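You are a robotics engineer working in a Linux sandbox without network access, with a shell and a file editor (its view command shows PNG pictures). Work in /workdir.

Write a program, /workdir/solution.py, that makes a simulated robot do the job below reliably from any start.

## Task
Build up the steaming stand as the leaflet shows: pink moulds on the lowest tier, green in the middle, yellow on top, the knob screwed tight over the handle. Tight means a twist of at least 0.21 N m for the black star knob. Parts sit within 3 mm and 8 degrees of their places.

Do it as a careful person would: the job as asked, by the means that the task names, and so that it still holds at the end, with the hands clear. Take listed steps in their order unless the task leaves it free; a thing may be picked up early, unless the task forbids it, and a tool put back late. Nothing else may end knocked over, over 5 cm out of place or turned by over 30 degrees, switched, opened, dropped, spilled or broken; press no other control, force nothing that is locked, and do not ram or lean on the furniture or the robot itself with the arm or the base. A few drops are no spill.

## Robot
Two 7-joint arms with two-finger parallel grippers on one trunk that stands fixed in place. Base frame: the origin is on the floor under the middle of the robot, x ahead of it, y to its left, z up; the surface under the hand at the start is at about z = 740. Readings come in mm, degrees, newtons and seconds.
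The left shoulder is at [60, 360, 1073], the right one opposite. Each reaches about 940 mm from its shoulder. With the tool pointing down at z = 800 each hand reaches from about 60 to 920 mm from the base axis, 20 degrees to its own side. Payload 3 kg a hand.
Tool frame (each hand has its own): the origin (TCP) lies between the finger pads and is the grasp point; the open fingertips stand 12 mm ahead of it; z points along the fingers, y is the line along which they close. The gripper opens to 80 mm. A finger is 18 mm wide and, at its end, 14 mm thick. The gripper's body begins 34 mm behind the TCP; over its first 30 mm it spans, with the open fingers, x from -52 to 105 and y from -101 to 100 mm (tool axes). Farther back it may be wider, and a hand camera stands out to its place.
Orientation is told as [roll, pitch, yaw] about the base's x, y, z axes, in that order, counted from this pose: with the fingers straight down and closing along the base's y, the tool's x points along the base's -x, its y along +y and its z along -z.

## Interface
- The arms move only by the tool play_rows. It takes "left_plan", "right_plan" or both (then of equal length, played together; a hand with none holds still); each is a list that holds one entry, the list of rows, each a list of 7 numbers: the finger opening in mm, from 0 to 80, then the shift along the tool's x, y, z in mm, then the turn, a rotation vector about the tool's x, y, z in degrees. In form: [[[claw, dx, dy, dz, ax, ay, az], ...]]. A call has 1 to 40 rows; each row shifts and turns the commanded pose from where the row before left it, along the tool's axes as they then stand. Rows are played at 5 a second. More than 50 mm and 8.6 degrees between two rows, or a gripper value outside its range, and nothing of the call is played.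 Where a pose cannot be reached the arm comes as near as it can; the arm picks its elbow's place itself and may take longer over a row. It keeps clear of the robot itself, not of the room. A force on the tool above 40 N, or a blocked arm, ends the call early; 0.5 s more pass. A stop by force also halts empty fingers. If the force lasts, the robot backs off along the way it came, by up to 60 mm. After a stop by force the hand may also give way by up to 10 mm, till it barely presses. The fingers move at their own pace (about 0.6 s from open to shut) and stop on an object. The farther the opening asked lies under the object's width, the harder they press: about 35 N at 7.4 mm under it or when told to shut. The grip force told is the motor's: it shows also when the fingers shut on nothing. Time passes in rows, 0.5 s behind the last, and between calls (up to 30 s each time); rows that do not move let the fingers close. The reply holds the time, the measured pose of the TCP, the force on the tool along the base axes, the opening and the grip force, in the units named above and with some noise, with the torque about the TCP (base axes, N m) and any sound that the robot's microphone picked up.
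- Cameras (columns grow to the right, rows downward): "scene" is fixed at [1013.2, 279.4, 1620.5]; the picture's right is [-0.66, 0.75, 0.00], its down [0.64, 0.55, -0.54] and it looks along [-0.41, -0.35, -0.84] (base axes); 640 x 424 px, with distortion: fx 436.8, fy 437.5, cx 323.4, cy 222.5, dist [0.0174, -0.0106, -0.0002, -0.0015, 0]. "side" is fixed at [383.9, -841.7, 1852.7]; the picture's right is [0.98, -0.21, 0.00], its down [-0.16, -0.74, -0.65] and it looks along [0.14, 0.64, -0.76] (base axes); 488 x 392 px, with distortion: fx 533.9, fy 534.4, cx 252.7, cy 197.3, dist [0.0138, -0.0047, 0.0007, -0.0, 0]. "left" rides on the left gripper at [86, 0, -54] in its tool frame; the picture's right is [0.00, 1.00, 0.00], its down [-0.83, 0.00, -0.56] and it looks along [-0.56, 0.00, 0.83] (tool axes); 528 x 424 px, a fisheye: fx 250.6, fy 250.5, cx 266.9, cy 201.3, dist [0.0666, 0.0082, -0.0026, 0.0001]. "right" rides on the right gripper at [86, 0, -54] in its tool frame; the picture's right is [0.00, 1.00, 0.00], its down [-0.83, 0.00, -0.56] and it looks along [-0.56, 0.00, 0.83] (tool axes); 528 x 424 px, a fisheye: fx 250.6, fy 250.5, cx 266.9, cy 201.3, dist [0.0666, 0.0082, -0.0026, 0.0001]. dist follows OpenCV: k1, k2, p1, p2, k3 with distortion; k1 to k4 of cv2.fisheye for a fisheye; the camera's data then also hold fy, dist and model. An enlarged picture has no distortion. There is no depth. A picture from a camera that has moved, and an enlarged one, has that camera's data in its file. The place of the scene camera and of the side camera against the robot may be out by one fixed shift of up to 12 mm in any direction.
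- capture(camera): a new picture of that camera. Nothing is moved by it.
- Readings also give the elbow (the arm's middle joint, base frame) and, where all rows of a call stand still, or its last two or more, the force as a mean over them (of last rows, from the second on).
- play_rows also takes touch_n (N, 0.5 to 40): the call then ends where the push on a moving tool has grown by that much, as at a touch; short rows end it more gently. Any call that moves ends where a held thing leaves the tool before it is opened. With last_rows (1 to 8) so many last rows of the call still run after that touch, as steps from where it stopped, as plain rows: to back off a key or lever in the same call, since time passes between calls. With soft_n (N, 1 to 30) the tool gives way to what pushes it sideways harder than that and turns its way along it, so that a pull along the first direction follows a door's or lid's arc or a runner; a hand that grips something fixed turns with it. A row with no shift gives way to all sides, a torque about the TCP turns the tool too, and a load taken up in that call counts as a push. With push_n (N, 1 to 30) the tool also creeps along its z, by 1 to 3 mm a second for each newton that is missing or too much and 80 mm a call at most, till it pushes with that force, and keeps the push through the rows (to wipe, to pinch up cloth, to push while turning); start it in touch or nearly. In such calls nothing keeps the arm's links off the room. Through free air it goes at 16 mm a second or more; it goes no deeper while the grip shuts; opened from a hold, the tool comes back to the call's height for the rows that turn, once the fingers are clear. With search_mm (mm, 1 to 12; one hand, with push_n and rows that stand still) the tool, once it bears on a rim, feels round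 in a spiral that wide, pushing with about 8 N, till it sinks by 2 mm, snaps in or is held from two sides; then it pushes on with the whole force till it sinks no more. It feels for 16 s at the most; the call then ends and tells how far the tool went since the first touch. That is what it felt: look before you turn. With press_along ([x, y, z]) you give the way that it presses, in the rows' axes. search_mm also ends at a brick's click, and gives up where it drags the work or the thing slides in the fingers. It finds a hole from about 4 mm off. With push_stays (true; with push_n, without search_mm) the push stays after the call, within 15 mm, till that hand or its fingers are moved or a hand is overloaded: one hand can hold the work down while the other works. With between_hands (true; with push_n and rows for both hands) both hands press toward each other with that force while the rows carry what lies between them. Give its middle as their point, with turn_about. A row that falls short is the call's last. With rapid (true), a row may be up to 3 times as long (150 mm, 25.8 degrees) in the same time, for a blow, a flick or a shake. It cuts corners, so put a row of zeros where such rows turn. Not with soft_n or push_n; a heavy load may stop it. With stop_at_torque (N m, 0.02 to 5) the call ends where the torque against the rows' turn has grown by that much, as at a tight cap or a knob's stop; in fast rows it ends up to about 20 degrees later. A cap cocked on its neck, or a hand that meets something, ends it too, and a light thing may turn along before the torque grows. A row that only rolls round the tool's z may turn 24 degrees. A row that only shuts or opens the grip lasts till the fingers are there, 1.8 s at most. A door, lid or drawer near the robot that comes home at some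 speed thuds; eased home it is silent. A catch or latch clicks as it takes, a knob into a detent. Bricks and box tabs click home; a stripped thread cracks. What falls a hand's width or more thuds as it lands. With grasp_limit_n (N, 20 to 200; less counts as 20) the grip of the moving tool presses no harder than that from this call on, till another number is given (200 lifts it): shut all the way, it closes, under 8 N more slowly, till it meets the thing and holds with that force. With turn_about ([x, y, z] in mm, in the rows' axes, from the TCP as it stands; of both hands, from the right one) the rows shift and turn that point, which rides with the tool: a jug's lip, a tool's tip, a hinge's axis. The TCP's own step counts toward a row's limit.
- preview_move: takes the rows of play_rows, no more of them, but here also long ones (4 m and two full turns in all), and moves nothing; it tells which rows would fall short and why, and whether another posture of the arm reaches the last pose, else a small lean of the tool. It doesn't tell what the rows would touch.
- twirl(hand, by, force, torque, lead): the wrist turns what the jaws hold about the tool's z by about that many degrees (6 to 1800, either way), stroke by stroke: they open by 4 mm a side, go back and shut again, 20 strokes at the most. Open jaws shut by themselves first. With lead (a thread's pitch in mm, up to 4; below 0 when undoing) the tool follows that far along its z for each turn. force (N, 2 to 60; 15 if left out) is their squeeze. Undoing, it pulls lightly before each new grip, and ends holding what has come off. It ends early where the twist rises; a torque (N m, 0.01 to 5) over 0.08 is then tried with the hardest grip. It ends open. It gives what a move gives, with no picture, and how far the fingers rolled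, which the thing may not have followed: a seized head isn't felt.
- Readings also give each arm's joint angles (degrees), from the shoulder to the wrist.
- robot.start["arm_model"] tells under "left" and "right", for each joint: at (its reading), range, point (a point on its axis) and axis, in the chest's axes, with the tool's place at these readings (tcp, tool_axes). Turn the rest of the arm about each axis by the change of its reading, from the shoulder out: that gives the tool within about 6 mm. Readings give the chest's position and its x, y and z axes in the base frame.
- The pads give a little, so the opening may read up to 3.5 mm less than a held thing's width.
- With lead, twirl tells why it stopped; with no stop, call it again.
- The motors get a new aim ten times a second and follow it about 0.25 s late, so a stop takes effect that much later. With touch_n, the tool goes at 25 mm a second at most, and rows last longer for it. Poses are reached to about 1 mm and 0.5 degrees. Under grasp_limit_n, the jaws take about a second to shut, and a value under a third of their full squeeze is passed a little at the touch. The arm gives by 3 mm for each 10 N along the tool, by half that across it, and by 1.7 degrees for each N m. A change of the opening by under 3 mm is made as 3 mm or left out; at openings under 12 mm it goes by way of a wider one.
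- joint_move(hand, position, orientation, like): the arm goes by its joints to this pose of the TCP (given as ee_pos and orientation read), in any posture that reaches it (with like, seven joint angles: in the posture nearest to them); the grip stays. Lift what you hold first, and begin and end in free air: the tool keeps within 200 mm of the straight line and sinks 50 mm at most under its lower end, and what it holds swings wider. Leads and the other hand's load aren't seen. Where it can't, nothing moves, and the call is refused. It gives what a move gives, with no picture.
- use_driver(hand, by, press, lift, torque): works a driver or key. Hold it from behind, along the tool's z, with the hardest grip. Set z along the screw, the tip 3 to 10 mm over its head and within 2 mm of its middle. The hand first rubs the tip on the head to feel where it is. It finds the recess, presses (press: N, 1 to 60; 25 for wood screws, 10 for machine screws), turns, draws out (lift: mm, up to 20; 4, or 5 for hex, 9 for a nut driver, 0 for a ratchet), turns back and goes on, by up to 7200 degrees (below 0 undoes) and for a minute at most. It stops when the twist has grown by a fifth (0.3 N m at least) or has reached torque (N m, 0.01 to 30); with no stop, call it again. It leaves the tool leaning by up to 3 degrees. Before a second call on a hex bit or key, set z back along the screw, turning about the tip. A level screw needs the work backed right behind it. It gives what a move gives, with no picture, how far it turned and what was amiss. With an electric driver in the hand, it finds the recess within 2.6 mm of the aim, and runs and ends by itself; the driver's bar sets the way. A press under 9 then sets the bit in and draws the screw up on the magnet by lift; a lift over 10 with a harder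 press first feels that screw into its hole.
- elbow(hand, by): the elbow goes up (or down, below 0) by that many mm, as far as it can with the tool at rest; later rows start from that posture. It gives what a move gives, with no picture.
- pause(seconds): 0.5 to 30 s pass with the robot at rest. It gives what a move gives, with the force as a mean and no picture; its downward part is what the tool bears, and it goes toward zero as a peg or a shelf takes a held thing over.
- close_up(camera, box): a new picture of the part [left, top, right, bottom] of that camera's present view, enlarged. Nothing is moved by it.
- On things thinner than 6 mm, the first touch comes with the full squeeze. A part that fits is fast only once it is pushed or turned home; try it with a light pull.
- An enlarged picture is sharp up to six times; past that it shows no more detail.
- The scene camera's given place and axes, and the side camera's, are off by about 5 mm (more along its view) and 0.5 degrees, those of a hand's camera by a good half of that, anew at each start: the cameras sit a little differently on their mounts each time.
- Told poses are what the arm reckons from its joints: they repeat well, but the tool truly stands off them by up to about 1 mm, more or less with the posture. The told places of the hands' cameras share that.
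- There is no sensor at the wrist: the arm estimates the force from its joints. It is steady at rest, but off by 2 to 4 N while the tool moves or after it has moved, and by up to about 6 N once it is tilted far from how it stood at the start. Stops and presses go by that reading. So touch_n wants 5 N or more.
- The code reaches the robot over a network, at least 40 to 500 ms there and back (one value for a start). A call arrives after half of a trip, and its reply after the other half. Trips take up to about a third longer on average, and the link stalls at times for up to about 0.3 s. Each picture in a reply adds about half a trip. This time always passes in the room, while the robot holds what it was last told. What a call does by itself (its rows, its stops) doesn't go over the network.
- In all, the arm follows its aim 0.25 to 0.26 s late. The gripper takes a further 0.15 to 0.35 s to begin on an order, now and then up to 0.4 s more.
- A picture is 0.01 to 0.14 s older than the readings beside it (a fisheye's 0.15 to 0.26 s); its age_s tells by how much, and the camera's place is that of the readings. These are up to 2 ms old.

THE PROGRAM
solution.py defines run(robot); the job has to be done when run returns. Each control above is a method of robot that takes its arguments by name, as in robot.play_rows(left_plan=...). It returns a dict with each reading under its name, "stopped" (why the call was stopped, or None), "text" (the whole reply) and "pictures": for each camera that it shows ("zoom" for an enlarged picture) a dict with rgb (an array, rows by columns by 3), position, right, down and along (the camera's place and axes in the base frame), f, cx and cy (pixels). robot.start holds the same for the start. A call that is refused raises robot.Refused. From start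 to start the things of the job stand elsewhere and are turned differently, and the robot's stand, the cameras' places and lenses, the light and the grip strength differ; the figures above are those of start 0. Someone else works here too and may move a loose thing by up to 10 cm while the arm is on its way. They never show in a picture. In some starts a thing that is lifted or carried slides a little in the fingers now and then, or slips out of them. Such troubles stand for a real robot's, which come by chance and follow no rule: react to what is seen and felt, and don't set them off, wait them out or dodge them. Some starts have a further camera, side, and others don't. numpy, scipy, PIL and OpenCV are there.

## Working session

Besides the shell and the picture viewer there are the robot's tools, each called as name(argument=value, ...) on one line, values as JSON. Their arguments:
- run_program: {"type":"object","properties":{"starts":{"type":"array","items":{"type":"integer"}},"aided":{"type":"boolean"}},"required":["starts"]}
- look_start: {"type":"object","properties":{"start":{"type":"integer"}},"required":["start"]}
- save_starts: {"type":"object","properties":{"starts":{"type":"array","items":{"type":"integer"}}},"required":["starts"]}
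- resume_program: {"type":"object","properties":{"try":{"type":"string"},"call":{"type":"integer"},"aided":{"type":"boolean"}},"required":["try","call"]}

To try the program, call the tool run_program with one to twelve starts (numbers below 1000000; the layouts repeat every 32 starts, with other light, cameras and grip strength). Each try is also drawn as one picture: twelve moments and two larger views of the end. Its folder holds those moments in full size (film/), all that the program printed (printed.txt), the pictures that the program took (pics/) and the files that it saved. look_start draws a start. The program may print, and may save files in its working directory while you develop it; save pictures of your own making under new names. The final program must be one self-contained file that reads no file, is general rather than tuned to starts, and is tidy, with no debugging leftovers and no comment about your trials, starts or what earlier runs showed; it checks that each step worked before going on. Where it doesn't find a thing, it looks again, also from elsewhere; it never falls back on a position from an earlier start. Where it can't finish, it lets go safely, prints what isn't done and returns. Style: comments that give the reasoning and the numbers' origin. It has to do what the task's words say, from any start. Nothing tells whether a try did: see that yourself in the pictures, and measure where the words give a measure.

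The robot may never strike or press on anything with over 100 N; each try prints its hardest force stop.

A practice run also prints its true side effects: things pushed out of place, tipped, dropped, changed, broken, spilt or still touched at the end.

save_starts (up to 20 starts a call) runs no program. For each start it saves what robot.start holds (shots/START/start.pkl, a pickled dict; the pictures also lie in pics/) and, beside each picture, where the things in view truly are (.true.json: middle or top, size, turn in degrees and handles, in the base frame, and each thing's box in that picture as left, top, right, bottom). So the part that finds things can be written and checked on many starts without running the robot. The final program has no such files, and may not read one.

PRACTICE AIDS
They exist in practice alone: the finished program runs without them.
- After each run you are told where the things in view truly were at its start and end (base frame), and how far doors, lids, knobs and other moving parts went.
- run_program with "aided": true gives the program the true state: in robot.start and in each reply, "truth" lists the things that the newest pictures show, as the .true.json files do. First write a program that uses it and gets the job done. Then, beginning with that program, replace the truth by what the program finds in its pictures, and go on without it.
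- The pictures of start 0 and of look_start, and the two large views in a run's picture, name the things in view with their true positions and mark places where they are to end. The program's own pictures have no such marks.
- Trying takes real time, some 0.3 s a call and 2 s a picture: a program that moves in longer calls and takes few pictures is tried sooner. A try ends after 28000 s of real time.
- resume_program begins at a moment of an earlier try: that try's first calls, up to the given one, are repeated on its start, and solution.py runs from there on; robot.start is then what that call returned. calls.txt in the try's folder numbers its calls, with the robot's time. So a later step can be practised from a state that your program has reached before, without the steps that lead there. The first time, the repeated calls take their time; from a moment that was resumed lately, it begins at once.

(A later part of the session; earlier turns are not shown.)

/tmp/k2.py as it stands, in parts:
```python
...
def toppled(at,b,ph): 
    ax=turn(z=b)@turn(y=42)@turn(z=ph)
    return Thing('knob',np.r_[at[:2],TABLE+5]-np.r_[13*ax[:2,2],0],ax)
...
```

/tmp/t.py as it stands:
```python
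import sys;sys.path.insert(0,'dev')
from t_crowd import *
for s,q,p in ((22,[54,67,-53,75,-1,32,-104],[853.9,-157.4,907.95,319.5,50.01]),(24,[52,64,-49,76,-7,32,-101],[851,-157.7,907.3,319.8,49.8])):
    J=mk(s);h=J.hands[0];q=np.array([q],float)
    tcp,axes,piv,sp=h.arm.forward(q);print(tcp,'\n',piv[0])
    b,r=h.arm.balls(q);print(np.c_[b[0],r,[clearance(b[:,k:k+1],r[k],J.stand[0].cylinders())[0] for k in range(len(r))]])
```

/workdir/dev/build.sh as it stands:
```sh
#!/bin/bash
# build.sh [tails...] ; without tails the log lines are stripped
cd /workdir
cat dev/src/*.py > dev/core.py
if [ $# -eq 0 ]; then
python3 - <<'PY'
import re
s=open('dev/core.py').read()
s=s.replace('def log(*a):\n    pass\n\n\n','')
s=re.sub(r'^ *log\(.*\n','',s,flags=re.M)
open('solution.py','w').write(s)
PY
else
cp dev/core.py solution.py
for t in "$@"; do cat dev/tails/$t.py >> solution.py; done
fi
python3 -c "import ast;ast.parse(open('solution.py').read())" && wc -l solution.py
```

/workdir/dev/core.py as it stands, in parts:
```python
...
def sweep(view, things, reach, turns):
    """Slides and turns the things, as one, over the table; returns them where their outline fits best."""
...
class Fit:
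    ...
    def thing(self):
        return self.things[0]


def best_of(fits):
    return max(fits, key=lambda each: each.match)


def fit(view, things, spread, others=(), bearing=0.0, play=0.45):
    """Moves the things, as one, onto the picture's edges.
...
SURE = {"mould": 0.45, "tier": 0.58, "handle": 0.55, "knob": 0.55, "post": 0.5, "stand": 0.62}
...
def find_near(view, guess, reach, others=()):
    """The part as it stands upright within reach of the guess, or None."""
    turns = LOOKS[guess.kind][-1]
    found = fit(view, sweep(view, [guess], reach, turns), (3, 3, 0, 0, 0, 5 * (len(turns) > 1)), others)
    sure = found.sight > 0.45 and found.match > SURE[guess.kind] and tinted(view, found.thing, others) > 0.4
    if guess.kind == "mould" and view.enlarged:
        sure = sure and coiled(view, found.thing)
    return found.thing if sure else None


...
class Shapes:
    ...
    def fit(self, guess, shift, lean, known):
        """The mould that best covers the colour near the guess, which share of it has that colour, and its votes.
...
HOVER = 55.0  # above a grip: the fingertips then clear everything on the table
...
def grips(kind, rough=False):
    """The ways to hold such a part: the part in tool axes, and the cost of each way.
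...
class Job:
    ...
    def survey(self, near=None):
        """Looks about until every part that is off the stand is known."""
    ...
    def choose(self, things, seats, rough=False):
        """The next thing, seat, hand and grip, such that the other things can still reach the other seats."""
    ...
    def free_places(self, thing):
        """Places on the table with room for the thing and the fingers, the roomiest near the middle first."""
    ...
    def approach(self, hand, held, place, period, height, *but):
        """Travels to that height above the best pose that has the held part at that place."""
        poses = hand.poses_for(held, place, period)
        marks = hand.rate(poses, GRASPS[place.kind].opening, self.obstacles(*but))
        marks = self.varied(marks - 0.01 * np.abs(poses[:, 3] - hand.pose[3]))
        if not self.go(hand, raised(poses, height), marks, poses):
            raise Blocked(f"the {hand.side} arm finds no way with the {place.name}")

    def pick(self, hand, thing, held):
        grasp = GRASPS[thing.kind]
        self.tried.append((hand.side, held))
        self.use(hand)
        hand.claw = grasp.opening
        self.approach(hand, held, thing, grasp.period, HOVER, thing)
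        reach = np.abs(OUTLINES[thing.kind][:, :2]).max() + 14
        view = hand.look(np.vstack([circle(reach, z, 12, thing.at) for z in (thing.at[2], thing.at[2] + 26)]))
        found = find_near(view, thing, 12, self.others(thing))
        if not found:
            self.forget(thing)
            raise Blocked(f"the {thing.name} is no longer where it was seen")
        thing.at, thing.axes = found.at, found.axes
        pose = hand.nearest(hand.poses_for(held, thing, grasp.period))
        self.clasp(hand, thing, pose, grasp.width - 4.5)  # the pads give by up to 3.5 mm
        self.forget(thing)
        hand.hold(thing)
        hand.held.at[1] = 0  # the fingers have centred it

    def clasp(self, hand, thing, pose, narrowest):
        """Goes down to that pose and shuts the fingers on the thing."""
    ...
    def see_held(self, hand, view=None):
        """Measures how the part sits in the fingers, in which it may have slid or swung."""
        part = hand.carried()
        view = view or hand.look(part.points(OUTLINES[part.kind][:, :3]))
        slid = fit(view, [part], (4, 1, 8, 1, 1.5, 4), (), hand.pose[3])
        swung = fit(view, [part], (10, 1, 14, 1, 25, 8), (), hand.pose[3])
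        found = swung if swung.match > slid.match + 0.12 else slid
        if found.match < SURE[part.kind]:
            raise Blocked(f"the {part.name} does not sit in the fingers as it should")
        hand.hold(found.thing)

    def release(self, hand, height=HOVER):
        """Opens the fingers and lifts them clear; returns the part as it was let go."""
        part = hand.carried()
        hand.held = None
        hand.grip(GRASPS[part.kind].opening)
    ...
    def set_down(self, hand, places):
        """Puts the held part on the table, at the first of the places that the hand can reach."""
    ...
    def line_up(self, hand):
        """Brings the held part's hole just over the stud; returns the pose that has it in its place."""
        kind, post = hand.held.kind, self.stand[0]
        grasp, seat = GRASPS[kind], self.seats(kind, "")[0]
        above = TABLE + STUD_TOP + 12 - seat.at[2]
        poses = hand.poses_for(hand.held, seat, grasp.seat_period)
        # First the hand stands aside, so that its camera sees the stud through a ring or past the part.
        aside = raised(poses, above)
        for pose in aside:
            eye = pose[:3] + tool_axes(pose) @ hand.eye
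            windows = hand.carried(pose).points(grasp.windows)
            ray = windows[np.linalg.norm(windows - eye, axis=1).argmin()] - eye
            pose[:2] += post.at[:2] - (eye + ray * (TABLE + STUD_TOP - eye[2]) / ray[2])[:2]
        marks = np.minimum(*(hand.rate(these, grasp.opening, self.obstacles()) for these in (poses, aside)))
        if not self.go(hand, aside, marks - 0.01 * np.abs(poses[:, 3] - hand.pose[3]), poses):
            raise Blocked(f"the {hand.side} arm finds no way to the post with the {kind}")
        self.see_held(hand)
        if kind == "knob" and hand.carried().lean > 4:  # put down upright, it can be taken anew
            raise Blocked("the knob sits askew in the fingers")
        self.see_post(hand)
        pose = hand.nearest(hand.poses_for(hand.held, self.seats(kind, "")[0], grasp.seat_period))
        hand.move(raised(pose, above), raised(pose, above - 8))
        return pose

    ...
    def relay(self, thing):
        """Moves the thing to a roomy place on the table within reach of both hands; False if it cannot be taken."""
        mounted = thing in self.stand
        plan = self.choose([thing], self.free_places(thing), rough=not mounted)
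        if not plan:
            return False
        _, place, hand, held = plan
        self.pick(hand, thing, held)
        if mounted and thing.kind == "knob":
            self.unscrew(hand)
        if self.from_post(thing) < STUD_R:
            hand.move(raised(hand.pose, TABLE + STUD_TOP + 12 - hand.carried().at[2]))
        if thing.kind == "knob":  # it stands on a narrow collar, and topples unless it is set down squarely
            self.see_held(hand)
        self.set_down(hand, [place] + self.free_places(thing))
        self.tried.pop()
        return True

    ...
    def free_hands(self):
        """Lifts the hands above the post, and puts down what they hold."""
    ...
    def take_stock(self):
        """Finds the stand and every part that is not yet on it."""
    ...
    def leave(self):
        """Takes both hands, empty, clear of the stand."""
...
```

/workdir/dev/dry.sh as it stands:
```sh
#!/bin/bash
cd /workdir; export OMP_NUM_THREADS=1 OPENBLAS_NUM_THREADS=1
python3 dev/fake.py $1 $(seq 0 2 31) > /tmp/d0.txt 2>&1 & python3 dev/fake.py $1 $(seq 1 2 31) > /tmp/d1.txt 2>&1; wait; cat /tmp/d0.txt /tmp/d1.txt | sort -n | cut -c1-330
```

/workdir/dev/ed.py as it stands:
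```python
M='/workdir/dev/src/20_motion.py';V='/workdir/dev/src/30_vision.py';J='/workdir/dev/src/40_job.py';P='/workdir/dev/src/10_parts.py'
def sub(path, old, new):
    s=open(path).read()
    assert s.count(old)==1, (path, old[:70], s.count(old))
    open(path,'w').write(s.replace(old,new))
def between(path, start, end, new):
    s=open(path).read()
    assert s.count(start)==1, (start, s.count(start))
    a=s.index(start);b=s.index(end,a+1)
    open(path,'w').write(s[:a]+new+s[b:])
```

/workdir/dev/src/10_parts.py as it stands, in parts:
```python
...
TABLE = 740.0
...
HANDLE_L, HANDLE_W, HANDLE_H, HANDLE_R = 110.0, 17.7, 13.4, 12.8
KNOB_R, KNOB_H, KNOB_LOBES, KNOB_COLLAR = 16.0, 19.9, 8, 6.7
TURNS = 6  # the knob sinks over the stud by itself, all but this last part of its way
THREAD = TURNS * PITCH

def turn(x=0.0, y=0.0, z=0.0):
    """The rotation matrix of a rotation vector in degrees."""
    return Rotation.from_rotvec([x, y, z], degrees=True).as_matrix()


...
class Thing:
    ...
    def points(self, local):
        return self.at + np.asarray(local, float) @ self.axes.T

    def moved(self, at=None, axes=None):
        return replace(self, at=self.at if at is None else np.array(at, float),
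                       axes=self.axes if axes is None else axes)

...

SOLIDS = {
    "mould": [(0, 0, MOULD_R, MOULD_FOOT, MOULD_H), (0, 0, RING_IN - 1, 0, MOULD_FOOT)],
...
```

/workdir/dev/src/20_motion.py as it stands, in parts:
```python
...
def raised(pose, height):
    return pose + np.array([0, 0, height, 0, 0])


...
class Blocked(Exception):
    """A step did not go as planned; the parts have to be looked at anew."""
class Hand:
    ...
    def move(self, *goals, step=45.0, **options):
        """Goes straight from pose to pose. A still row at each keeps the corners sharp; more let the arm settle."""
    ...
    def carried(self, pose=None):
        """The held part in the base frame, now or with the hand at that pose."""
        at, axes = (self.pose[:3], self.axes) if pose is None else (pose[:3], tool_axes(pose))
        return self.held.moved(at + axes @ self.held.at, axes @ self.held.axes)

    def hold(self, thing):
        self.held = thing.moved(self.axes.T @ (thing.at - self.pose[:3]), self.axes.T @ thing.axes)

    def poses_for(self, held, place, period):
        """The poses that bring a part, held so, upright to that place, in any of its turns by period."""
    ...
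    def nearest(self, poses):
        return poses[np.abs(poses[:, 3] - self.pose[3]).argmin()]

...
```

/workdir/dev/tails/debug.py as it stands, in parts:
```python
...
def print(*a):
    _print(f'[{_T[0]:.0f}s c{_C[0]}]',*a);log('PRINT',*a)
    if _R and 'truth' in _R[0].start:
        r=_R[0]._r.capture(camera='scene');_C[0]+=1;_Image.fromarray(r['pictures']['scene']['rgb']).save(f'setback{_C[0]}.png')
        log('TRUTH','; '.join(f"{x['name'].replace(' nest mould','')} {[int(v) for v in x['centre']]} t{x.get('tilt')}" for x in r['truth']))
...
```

```bash
cd /workdir/dev; python3 - <<'EOF'
from ed import *
sub(J,'''        if kind == "knob" and hand.carried().lean > 4:  # put down upright, it can be taken anew
            raise Blocked("the knob sits askew in the fingers")
''','')
sub(J,'''        hand.hold(found.thing)

''','''        hand.hold(found.thing)
        # The wrist can only screw about the tool's z, so a knob that leans has to be put down and taken anew.
        if part.kind == "knob" and hand.held.lean < 176:
            raise Blocked("the knob sits askew in the fingers")

''')
sub(J,'''        if thing.kind == "knob":  # it stands on a narrow collar, and topples unless it is set down squarely
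''','''        if mounted and thing.kind == "knob":  # it topples from its narrow collar unless it is set down squarely
''')
sub(J,'''        pose = hand.nearest(hand.poses_for(held, thing, grasp.period))
        self.clasp(hand, thing, pose, grasp.width - 4.5)  # the pads give by up to 3.5 mm
''','''        place, period = thing, grasp.period
        if thing.lean > 8:  # a toppled knob is taken across its lean, so that a tilt of the hand can stand it up
            bearing = np.degrees(np.arctan2(thing.axes[1, 2], thing.axes[0, 2]))
            place, period = thing.moved(np.r_[thing.points([0, 0, KNOB_STAR])[:2], TABLE], turn(z=bearing)), 360
            held = grips("knob")[0][0]
            self.approach(hand, held, place, period, HOVER, thing)
        pose = hand.nearest(hand.poses_for(held, place, period))
        self.clasp(hand, thing, pose, grasp.width - 4.5)  # the pads give by up to 3.5 mm
''')
sub(P,'''KNOB_R, KNOB_H, KNOB_LOBES, KNOB_COLLAR = 16.0, 19.9, 8, 6.7
''','''KNOB_R, KNOB_H, KNOB_LOBES, KNOB_COLLAR = 16.0, 19.9, 8, 6.7
KNOB_STAR = (KNOB_COLLAR + KNOB_H) / 2  # the middle of its wide part
''')
sub(P,'''SOLIDS = {''','''def toppled(knob, bearing):
    """The knob as it lies after falling that way: on its collar's edge and its rim, it leans by 42 degrees."""
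    axes = turn(z=bearing) @ turn(y=42)
    return knob.moved(np.r_[knob.at[:2] - KNOB_STAR * axes[:2, 2], TABLE + 5.3], axes)


SOLIDS = {''')
sub(V,'''    """The part as it stands upright within reach of the guess, or None."""
''','''    """The part as it stands within reach of the guess, or None. Only a knob is also found toppled."""
''')
sub(V,'''    sure = found.sight > 0.45 and found.match > SURE[guess.kind] and''','''    if guess.kind == "knob" and view.enlarged and found.match < 0.8:
        starts = [sweep(view, [toppled(found.thing, bearing)], 12, (-10, 0, 10)) for bearing in range(0, 360, 30)]
        fallen = best_of(fit(view, start, (3, 3, 2, 5, 5, 8), others) for start in starts)
        found = fallen if fallen.match > 0.75 else found
    sure = found.sight > 0.45 and found.match > SURE[guess.kind] and''')
EOF
cat > tails/t9.py <<'EOF'


def _test(robot):
    job=Job(robot);job.take_stock()
    for trial in range(3):
        knob=[t for t in job.loose if t.kind=='knob'][0]
        _,place,hand,held=job.choose([knob],job.free_places(knob))
        job.pick(hand,knob,held)
        # topple it: let go with a tilted hand
        hand.move(raised(hand.pose,40));real=hand.held
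        hand.held=real.moved(axes=turn(y=-36)@real.axes)
        tilt=hand.poses_for(hand.held,place,15)[0,4]
        if tilt<0: hand.held=real.moved(axes=turn(y=36)@real.axes)
        hand.held=hand.held.moved(hand.held.at+(0,0,1))
        job.setbacks=trial*2
        job.set_down(hand,job.free_places(knob)[trial:])
        job.loose.pop();job.setbacks=1;job.tried=[]
        print('dropped')
        for k in range(7):
            try:
                job.free_hands();job.survey(job.stand[0].at)
                ks=[t for t in job.loose if t.kind=='knob']
                if not ks: raise Blocked('no knob')
                print('knob',ks[0].at,round(ks[0].lean))
                knob,_,hand,held=job.choose(ks,job.free_places(ks[0]))
                job.pick(hand,knob,held);hand.move(raised(hand.pose,60));job.see_held(hand)
                print('held',round(hand.held.lean,1));job.set_down(hand,job.free_places(knob));break
            except Blocked as e:
                print('Setback',e);job.setbacks+=1
    job.leave()
_run=_test
EOF
./build.sh debug t9; cd ..; (timeout 500 dev/dry.sh 1 | cut -c1-200 | awk '!/ok|Done/ || NR<=3' | head -40)
```

```text
2128 solution.py
0 ok gap 0.4 (handle slide_on/put_on/advance right [655. -28. 921. 270.  35.] [655. -28. 921. 270.  35.]) slack 19 rows 896 cpu 14  17
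1 ok gap 1.1 (handle) slack 10 rows 782 cpu 16  16
2 ok gap 0.9 (handle) slack 11 rows 837 cpu 13  16
27 FAIL no grip can put the knob on gap 1.0 (handle) slack 9 rows 852 cpu 25 tL50 pL35 pR35 pR35 pL35 tR50 gL25 gL35 gR35 gR45 tR50 yL35 yR35 yR35 yR35 hR35 [no grip can put the knob on.] [no grip can
```

```bash
cd /workdir; ls; ls dev dev/src dev/tails; wc -l dev/src/*.py; cat dev/dry.sh; cat dev/build.sh
```

```text
dev
pics
runs
shots
solution.py
start0
view
dev:
ba.py
ba2.pkl
ba2.py
bak
build.sh
core.py
det.pkl
dims.py
dry.sh
ed.py
ev.sh
fake.py
fake2.py
hand.py
jolts.py
kin.py
knobs.pkl
knobs.py
lib0.py
lint.py
meas.py
meas2.py
mj
mont.py
mounts.pkl
replay.py
sheet.py
src
t_arm.py
t_askew.py
t_cal.py
t_col.py
t_cov.py
t_creep.py
t_crowd.py
t_det.py
t_gain.py
t_inspect.py
t_knob.py
t_mask.py
t_mould.py
t_plan.py
t_seated.py
t_shapes.py
t_stand.py
t_tex.py
tails
util.py

dev/src:
10_parts.py
20_motion.py
30_vision.py
40_job.py

dev/tails:
debug.py
exp.py
gather.py
rec.py
t2.py
t3.py
t4.py
t6.py
t7.py
t8.py
t9.py
   130 dev/src/10_parts.py
   377 dev/src/20_motion.py
   552 dev/src/30_vision.py
   900 dev/src/40_job.py
  1959 total
#!/bin/bash
cd /workdir; export OMP_NUM_THREADS=1 OPENBLAS_NUM_THREADS=1
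python3 dev/fake.py $1 $(seq 0 2 31) > /tmp/d0.txt 2>&1 & python3 dev/fake.py $1 $(seq 1 2 31) > /tmp/d1.txt 2>&1; wait; cat /tmp/d0.txt /tmp/d1.txt | sort -n | cut -c1-330
#!/bin/bash
# build.sh [tails...] ; without tails the log lines are stripped
cd /workdir
cat dev/src/*.py > dev/core.py
if [ $# -eq 0 ]; then
python3 - <<'PY'
import re
s=open('dev/core.py').read()
s=s.replace('def log(*a):\n    pass\n\n\n','')
s=re.sub(r'^ *log\(.*\n','',s,flags=re.M)
open('solution.py','w').write(s)
PY
else
cp dev/core.py solution.py
for t in "$@"; do cat dev/tails/$t.py >> solution.py; done
fi
python3 -c "import ast;ast.parse(open('solution.py').read())" && wc -l solution.py
```

```bash
cd /workdir; cat dev/src/*motion*.py 2>/dev/null | head -520
```

```text
# ---------------------------------------------------------------------------------------------
# The hand and the arm. A pose is [x, y, z, yaw, tilt]: yaw is the bearing of the tool's x (the
# camera's side), counted on through full turns; tilt leans the fingertips toward that bearing,
# so that the camera rises. The fingers always close along a level line.
# ---------------------------------------------------------------------------------------------
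def tool_axes(pose):
    yaw, tilt = np.radians(pose[..., 3]), np.radians(pose[..., 4])
    c, s, ct, st = np.cos(yaw), np.sin(yaw), np.cos(tilt), np.sin(tilt)
    return np.stack([np.stack([c * ct, s * ct, st], -1), np.stack([s, -c, 0 * c], -1),
                     np.stack([c * st, s * st, -ct], -1)], -1)


def raised(pose, height):
    return pose + np.array([0, 0, height, 0, 0])


def still(count):
    return np.zeros((count, 6))


def rolls(angle, step=22.5):
    """The rows that roll the tool about its z, clockwise as seen from behind it."""
    count = int(abs(angle) / step) + 1
    return np.tile([0, 0, 0, 0, 0, angle / count], (count, 1))


def hand_boxes(opening):
    """The hand as boxes in tool axes, each [lowest corner, highest corner]."""
    half = opening / 2
    boxes = [[(-20, -101, -50), (20, 101, -34)],    # face of the palm
             [(-26, -101, -112), (26, 101, -50)],   # rest of the palm
             [(-52, -20, -84), (-26, 20, -46)],     # box on its back
             [(76, -15, -88), (110, 15, -48)],      # camera
             [(26, -10, -98), (80, 10, -70)],       # its bracket
             [(-28, -92, -160), (28, 92, -112)]]    # the last link's grip
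    # A finger is 14 mm thick at the pad and flares to 25 mm at the palm.
    for width, thick, back, front in ((9, 14, -6, 12), (10, 20, -18, -6), (12, 26, -34, -18)):
        boxes.append([(-width, half, back), (width, half + thick, front)])
        boxes.append([(-width, -half - thick, back), (width, -half, front)])
    return np.array(boxes, float)


def hand_skin(opening):
    """Points on the hand's boxes, so close together that the post cannot pass between them."""
    skin = []
    for low, high in hand_boxes(opening):
        spacing = np.where(high - low > 100, 13.0, 17.0)
        ticks = [np.linspace(a, b, int(np.ceil((b - a) / s)) + 1) for a, b, s in zip(low, high, spacing)]
        grid = np.stack(np.meshgrid(*ticks), -1).reshape(-1, 3)
        skin.append(grid[((grid == low) | (grid == high)).any(1)])
    return np.vstack(skin)


class Linkage:
    """The arm's kinematics, for many postures at once."""

    def __init__(self, model, chest):
        self.home = np.array(model["at"])
        self.range = np.array(model["range"])
        self.pivots = np.array(model["point"]) + chest
        self.spins = np.array(model["axis"]) / np.linalg.norm(model["axis"], axis=1, keepdims=True)
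        self.tcp = np.array(model["tcp"]) + chest
        self.inward = -np.sign(self.pivots[0, 1] * self.spins[5, 1])
        self.axes = Rotation.from_matrix(np.array(model["tool_axes"]).T).as_matrix()

    def forward(self, joints):
        rotation, shift = np.tile(np.eye(3), (len(joints), 1, 1)), np.zeros((len(joints), 3))
        pivots, spins = [], []
        for pivot, spin, angle in zip(self.pivots, self.spins, np.radians(joints - self.home).T):
            pivots.append(rotation @ pivot + shift)
            spins.append(rotation @ spin)
            cross = np.cross(np.eye(3), spin)
            rotation = rotation @ (np.eye(3) + np.sin(angle)[:, None, None] * cross
                                   + (1 - np.cos(angle))[:, None, None] * (cross @ cross))
            shift = pivots[-1] - rotation @ pivot
        return rotation @ self.tcp + shift, rotation @ self.axes, np.stack(pivots, 1), np.stack(spins, 1)

    def step(self, joints, poses):
        """One step toward the poses with the least joint motion, which is how the arm itself moves."""
        tcp, axes, pivots, spins = self.forward(joints)
        jacobian = np.concatenate([np.cross(spins, tcp[:, None] - pivots) / 1000, spins], 2)
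        twist = np.cross(axes, tool_axes(poses), axis=1).sum(2) / 2
        error = np.c_[(poses[:, :3] - tcp) / 1000, twist]
        weights = np.linalg.solve(jacobian.transpose(0, 2, 1) @ jacobian + 1e-4 * np.eye(6), error[..., None])
        return joints + np.degrees(jacobian @ weights)[..., 0].clip(-40, 40)

    def follow(self, joints, paths):
        """The postures along each path of poses, and each path's least distance to a joint's limit."""
        joints = np.tile(joints, (len(paths), 1))
        postures, slack = [], np.full(len(paths), np.inf)
        for poses in paths.transpose(1, 0, 2):
            joints = self.step(self.step(joints, poses), poses)
            postures.append(joints)
            room = np.minimum(joints - self.range[:, 0], self.range[:, 1] - joints).min(1)
            # The elbow is straight at 27 degrees, where the arm stalls; at a wrist bend of 0 the
            # forearm would have to spin.
            slack = np.minimum.reduce([slack, room, joints[:, 3] - 35, joints[:, 5] + 3])
        missed = np.linalg.norm(self.forward(joints)[0] - paths[:, -1, :3], axis=1) > 3
        return np.stack(postures, 1), np.where(missed, -np.inf, slack)

    def balls(self, joints):
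        """The wrist and the forearm as balls: middles and radii, with 10 mm to spare."""
        tcp, axes, pivots, spins = self.forward(joints)
        elbow, wrist, across = pivots[:, 3], pivots[:, 5], spins[:, 5]
        balls = [(tcp - back * axes[:, :, 2], radius) for back, radius in ((140, 46), (175, 54), (215, 58))]
        # The forearm meets the wrist in a bow that reaches 125 mm toward the robot's middle.
        bow = ((0, 0, 60), (0, 40, 58), (0, 80, 58), (0.15, 85, 54), (0.3, 85, 54), (0.45, 55, 65),
               (0.6, 15, 75), (0.8, 0, 75), (1, 0, 80))
        balls += [(wrist + share * (elbow - wrist) + side * self.inward * across, radius)
                  for share, side, radius in bow]
        return np.stack([middle for middle, _ in balls], 1), np.array([radius for _, radius in balls], float)


def clearance(points, radii, cylinders):
    """For each set of balls, the least gap to the cylinders, taken as solid down to the table."""
    points, gap = points.astype(np.float32), np.full(len(points), np.inf)
    for x, y, radius, _, top in cylinders.astype(np.float32):
        out = np.sqrt((points[..., 0] - x) ** 2 + (points[..., 1] - y) ** 2) - radius
        up = points[..., 2] - top
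        distance = np.sqrt(out.clip(0) ** 2 + up.clip(0) ** 2) + np.maximum(out, up).clip(None, 0)
        gap = np.minimum(gap, (distance - radii).min(1))
    return gap


def apart(these, those):
    """The least gap between two sets of cylinders, as seen from above."""
    return (np.linalg.norm(these[:, None, :2] - those[:, :2], axis=2) - these[:, None, 2] - those[:, 2]).min()


class Blocked(Exception):
    """A step did not go as planned; the parts have to be looked at anew."""


class Hand:
    """One arm: where it is, how it moves, and what its camera sees."""
    MARGIN = 3.0   # least gap between the hand and a part
    SLACK = 6.0    # least distance to a joint's limit, twice the error of the predicted posture

    def __init__(self, robot, side):
        self.robot, self.side = robot, side
        self.sign = 1.0 if side == "left" else -1.0
        self.arm = Linkage(robot.start["arm_model"][side], np.array(robot.start["chest position"]))
        self.claw = 80.0
        self.held = None          # the held part, in tool axes
        self.mount = np.zeros(6)  # how the camera truly sits, against its told place
        self.bias = 0.0           # by how much the arm tells its place too high
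        self.read(robot.start)
        self.home = self.pose.copy()
        self.lens = robot.start["pictures"][side]
        self.eye = self.axes.T @ (self.lens["position"] - self.pose[:3])
        self.eye_axes = self.axes.T @ np.stack([self.lens[k] for k in ("right", "down", "along")], 1)
        # Most of the first picture's upper half is bare table.
        self.brown = np.median(chroma(self.lens["rgb"])[30:260, 90:-90], axis=(0, 1))
        self.rest = np.array([380.0, 500.0 * self.sign, 1050.0, 180.0, 0.0])
        # The other arm's resting hand and its shoulder, as cylinders with 50 mm to spare.
        self.other_arm = np.array([[x, -y * self.sign, 150, TABLE, 2000] for x, y in ((370, 500), (60, 360))])

    def read(self, reply):
        self.joints = np.array(reply[f"{self.side}_joint angles"])
        self.width = reply[f"{self.side}_gripper_width"]
        self.force = np.array(reply[f"{self.side}_force"])
        self.twist = reply[f"{self.side}_moment"][2]
        turned = Rotation.from_euler("xyz", reply[f"{self.side}_orientation"], degrees=True)
        self.axes = turned.as_matrix() @ np.diag([-1.0, 1.0, -1.0])
        # The last joint tells in which full turn the yaw lies.
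        about = 180 + self.arm.spins[6, 2] * (self.joints[6] - self.arm.home[6])
        yaw = np.degrees(np.arctan2(self.axes[0, 1], -self.axes[1, 1]))
        tilt = np.degrees(np.arctan2(self.axes[2, 0], -self.axes[2, 2]))
        self.pose = np.r_[reply[f"{self.side}_ee_pos"], about + wrap(yaw - about), tilt]
        self.pose[2] -= self.bias

    def play(self, rows, **options):
        """Plays the rows; returns why they were stopped, or None."""
        for first in range(0, len(rows), 40):
            plan = [[self.claw, *map(float, row)] for row in rows[first:first + 40]]
            reply = self.robot.play_rows(**{f"{self.side}_plan": [plan]}, **options)
            self.read(reply)
            # No part is thinner than 17 mm.
            if self.held and ("left the tool" in (reply["stopped"] or "") or self.width < 10):
                name, self.held = self.held.name, None
                raise Blocked(f"the {name} slipped out of the fingers")
            if reply["stopped"]:
                return reply["stopped"]
        return None

    def move(self, *goals, step=45.0, **options):
        """Goes straight from pose to pose. A still row at each keeps the corners sharp; more let the arm settle."""
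        poses = [self.pose]
        for goal in goals:
            change = goal - poses[-1]
            count = max(np.linalg.norm(change[:3]) / step, np.hypot(*change[3:]) / 8, 0.1)
            poses += [*np.linspace(poses[-1], goal, int(np.ceil(count)) + 1)[1:], goal]
        poses = np.array(poses)
        axes = tool_axes(poses)
        axes[0] = self.axes
        back = axes[:-1].transpose(0, 2, 1)
        shifts = (back @ np.diff(poses[:, :3], axis=0)[..., None])[..., 0]
        rows = np.c_[shifts, Rotation.from_matrix(back @ axes[1:]).as_rotvec(degrees=True)]
        # The first row also levels a hand that has been left askew, which may take more than one.
        parts = int(np.linalg.norm(rows[:1, 3:]) / 8.5) + 1
        return self.play(np.vstack([*parts * [rows[:1] / parts], rows[1:], still(3)]), **options)

    def rub(self, radius):
        """Slides the held part once round a small circle on what it rests on; 1.2 mm of give press with 4 N."""
        middle = raised(self.pose, -1.2)
        ring = middle + np.pad(circle(radius, 0, 12), ((0, 0), (0, 2)))
        self.move(*ring, ring[0], middle)

    def ease(self):
        """Ends a push, which would otherwise plunge the hand as soon as the fingers open."""
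        self.play(still(6), push_n=1, press_along=self.down)

    @property
    def down(self):
        return [float(-x) for x in self.axes[2]]

    def mean_twist(self, angle, **options):
        """The torque against a roll by that angle. One reading is off by 0.1 N m, anew after each move."""
        readings = []
        for _ in range(8):
            self.play(rolls(angle / 8), **options)
            readings.append(self.twist)
        return np.sign(angle) * np.mean(readings)

    def twirl(self, angle):
        """Runs the knob along its thread, down for a positive angle; returns how far the fingers rolled."""
        # A hard grip would drag the loose stand about with every waver of the wrist.
        reply = self.robot.twirl(hand=self.side, by=float(angle), force=2, lead=float(np.copysign(PITCH, angle)))
        self.read(reply)
        self.claw = self.width
        log("twirl", self.width, {k: v for k, v in reply.items() if not k.startswith(("left", "right", "chest", "text", "pict", "truth"))})
        if self.width < 10:
            self.claw = 0
            raise Blocked("the knob is no longer between the fingers")
        return abs(reply.get("fingers rolled", angle))

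    def reset(self):
        """Goes to rest by the joints, in the posture that lies nearest to that of the start."""
        posture = self.arm.follow(self.arm.home, np.linspace(self.home, self.rest, 13)[None, 1:])[0][0, -1]
        if np.abs(posture - self.joints).max() > 20:
            self.move(np.r_[self.pose[:2], self.rest[2], self.pose[3:]])
            self.read(self.robot.joint_move(hand=self.side, position=self.rest[:3].tolist(), orientation=[0, 0, 0],
                                            like=posture.tolist()))

    def roll_room(self):
        """How far the last joint can turn the upright tool: clockwise and counter-clockwise, from above."""
        room = np.abs(self.arm.range[6] - self.joints[6])
        return room if self.arm.spins[6, 2] > 0 else room[::-1]

    def grip(self, opening):
        self.claw = float(opening)
        self.play(still(1))
        self.play(still(1))

    def carried(self, pose=None):
        """The held part in the base frame, now or with the hand at that pose."""
        at, axes = (self.pose[:3], self.axes) if pose is None else (pose[:3], tool_axes(pose))
        return self.held.moved(at + axes @ self.held.at, axes @ self.held.axes)

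    def hold(self, thing):
        self.held = thing.moved(self.axes.T @ (thing.at - self.pose[:3]), self.axes.T @ thing.axes)

    def poses_for(self, held, place, period):
        """The poses that bring a part, held so, upright to that place, in any of its turns by period."""
        tilt = np.degrees(np.arctan2(held.axes[0, 2], -held.axes[2, 2]))
        twist = held.moved(axes=tool_axes(np.array([0, 0, 0, 0, tilt])) @ held.axes).yaw
        yaws = place.yaw - twist + period * np.arange(-720 // period, 900 // period)
        yaws = yaws[np.abs(yaws - (180 - 75 * self.sign)) <= 200]  # the last joint's range, and the arm's swing
        poses = np.c_[np.zeros((len(yaws), 3)), yaws, np.full(len(yaws), tilt)]
        poses[:, :3] = place.at - tool_axes(poses) @ held.at
        return poses

    def nearest(self, poses):
        return poses[np.abs(poses[:, 3] - self.pose[3]).argmin()]

    def gaps(self, poses, postures, skin, obstacles):
        """The least gap of hand and arm to the obstacles, for each pose."""
        points = poses[:, None, :3] + skin @ tool_axes(poses).transpose(0, 2, 1)
        (balls, radii), obstacles = self.arm.balls(postures), np.vstack([obstacles, self.other_arm])
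        low, high = points.min((0, 1)), points.max((0, 1))
        beside = np.maximum(low[:2] - obstacles[:, :2], obstacles[:, :2] - high[:2]).clip(0)
        near = (np.hypot(*beside.T) < obstacles[:, 2] + 20) & (obstacles[:, 4] > low[2] - 20)
        return np.minimum.reduce([clearance(points, 0.0, obstacles[near]), clearance(balls, radii, obstacles),
                                  (balls[..., 2] - radii).min(1) - TABLE,
                                  points[:, skin[:, 2] < -20, 2].min(1) - TABLE])

    def yaws(self, step=15.0):
        """The yaws that the last joint's range allows, give or take the arm's own bearing."""
        return 180 - self.sign * np.arange(-120, 271, step)

    def rate(self, poses, opening, obstacles):
        """A mark for each pose, higher with more room around the hand and in the joints; -inf if unfit."""
        paths = np.linspace(self.home, poses, 13, axis=1)[:, 1:]
        postures, slack = self.arm.follow(self.arm.home, paths)
        marks, fit = np.full(len(poses), -np.inf), slack > self.SLACK + 2
        if fit.any():
            # The fingertips are meant to come close to what the part stands on.
            tips = (poses[:, 2] - 12 * np.cos(np.radians(poses[:, 4])) - 9 * abs(np.sin(np.radians(poses[:, 4])))).min()
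            gap = self.gaps(poses[fit], postures[fit, -1], hand_skin(opening), obstacles[obstacles[:, 4] > tips + 2])
            marks[fit] = np.where(gap > self.MARGIN, gap.clip(None, 12) + 0.4 * slack[fit].clip(None, 25), -np.inf)
        return marks

    def route(self, goal, then, obstacles):
        """A free way to the goal, as up, across and down, from which the arm can go on to `then`; or None."""
        skin = hand_skin(max(self.width, self.claw))
        if self.held:
            outline = [circle(r, z, 12, (x, y)) for x, y, r, z, _ in SOLIDS[self.held.kind]]
            skin = np.vstack([skin, self.held.points(np.vstack(outline))])
        lowest = min(self.pose[2], goal[2])
        heights = np.unique(np.r_[lowest, max(self.pose[2], goal[2]), np.arange(810, 1081, 30)].clip(lowest))
        # A long turn may need the arm to draw in on the way, and an empty hand to stand up.
        height, inward = (a.ravel() for a in np.meshgrid(heights, (0.0, 0.15, 0.3, 0.45)))
        ways = np.tile([self.pose, (self.pose + goal) / 2, goal], (len(height), 1, 1))
        ways[:, 1, :2] += inward[:, None] * (self.arm.pivots[0, :2] - ways[:, 1, :2])
        ways[:, 1, 4] *= 1 if self.held else 1 - 2 * inward
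        ways[..., 2] = np.maximum(ways[..., 2], height[:, None])
        change = np.abs(np.diff(ways, axis=1))
        count = int(max(np.linalg.norm(change[..., :2], axis=2).max() / 20, change[..., 3:].max() / 8)) + 2
        across = np.concatenate([np.linspace(ways[:, k], ways[:, k + 1], count, axis=1) for k in (0, 1)], 1)
        paths = np.concatenate([np.linspace(self.pose, ways[:, 0], 6, axis=1), across,
                                np.linspace(ways[:, 2], goal, 6, axis=1),
                                np.tile(np.linspace(goal, then, 4), (len(ways), 1, 1))], 1)
        postures, slack = self.arm.follow(self.joints, paths)
        least = min(self.SLACK, self.arm.follow(self.joints, self.pose[None, None])[1][0] - 2)
        # Low and straight is best, as long as the joints have room.
        for k in np.argsort(0.02 * height + 12 * inward - slack.clip(None, 22)):
            # The goal was rated with a fresh posture; as the elbow really stands, the forearm may lie lower.
            if slack[k] > least and clearance(*self.arm.balls(postures[k, -10:]), obstacles).min() > 0:
                gaps = self.gaps(across[k], postures[k, 6:-10], skin, obstacles)
                # On the way 15 mm are kept; near its ends no more than the ends themselves leave.
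                edge = np.minimum(np.arange(len(gaps)), np.arange(len(gaps))[::-1])
                if (gaps > np.where(edge < 2, self.MARGIN, 15.0)).all():
                    straight = abs(ways[k, 1] - ways[k, [0, 2]].mean(0)).max() < 1
                    return [*ways[k, ::2 if straight else 1], goal]
        return None

    def travel(self, way):
        stopped = self.move(*[pose for pose, last in zip(way, [self.pose] + way) if np.abs(pose - last).max() > 0.05])
        if stopped:
            raise Blocked(f"the {self.side} arm was stopped on its way: {stopped}")
        # Where the robot's own body is in the way, the arm holds back without a stop.
        if np.linalg.norm(self.pose[:3] - way[-1][:3]) > 10:
            raise Blocked(f"the {self.side} arm falls short of its goal")

    def go(self, poses, marks, obstacles, then=None):
        """Travels to the best of the marked poses that has a free way; False if none has."""
        for k in np.argsort(-marks)[:20]:
            way = np.isfinite(marks[k]) and self.route(poses[k], (poses if then is None else then)[k], obstacles)
            if way:
                self.travel(way)
                return True
        return False

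    def face(self, point, distance, obstacles, yaw, tilt, sight):
        """Brings the camera to look at the point from that distance, with about that yaw and tilt.

        sight is the angle between the tool's z and the line of sight.
        """
        poses = np.array([[0, 0, 0, y, t] for t in (-15, 0, 15, 25, 35, 45) for y in self.yaws()], float)
        poses[:, :3] = point - tool_axes(poses) @ (self.eye + turn(y=-sight) @ (0, 0, distance))
        marks = self.rate(poses, 80, obstacles) - 0.15 * abs(poses[:, 3] - yaw) - 0.4 * abs(poses[:, 4] - tilt)
        return self.go(poses, marks, obstacles)

    def look(self, points=None):
        """A picture of the hand's camera; with points, an enlarged one of the part that holds them."""
        if points is None:
            return View(self.robot.capture(camera=self.side)["pictures"][self.side], self)
        lens = View(self.lens, self)
        lens.told = self.pose[:3] + self.axes @ self.eye, self.axes @ self.eye_axes
        pixels = lens.project(points)
        middle, half = (pixels.min(0) + pixels.max(0)) / 2, max(np.ptp(pixels, axis=0).max() / 2 + 6, 44)
        size = np.array(lens.rgb.shape[1::-1])
        low = (middle - half).clip(0, size - 40)
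        box = [*map(int, low), *map(int, (middle + half).clip(low + 40, size))]
        return View(self.robot.close_up(camera=self.side, box=box)["pictures"]["zoom"], self)
```

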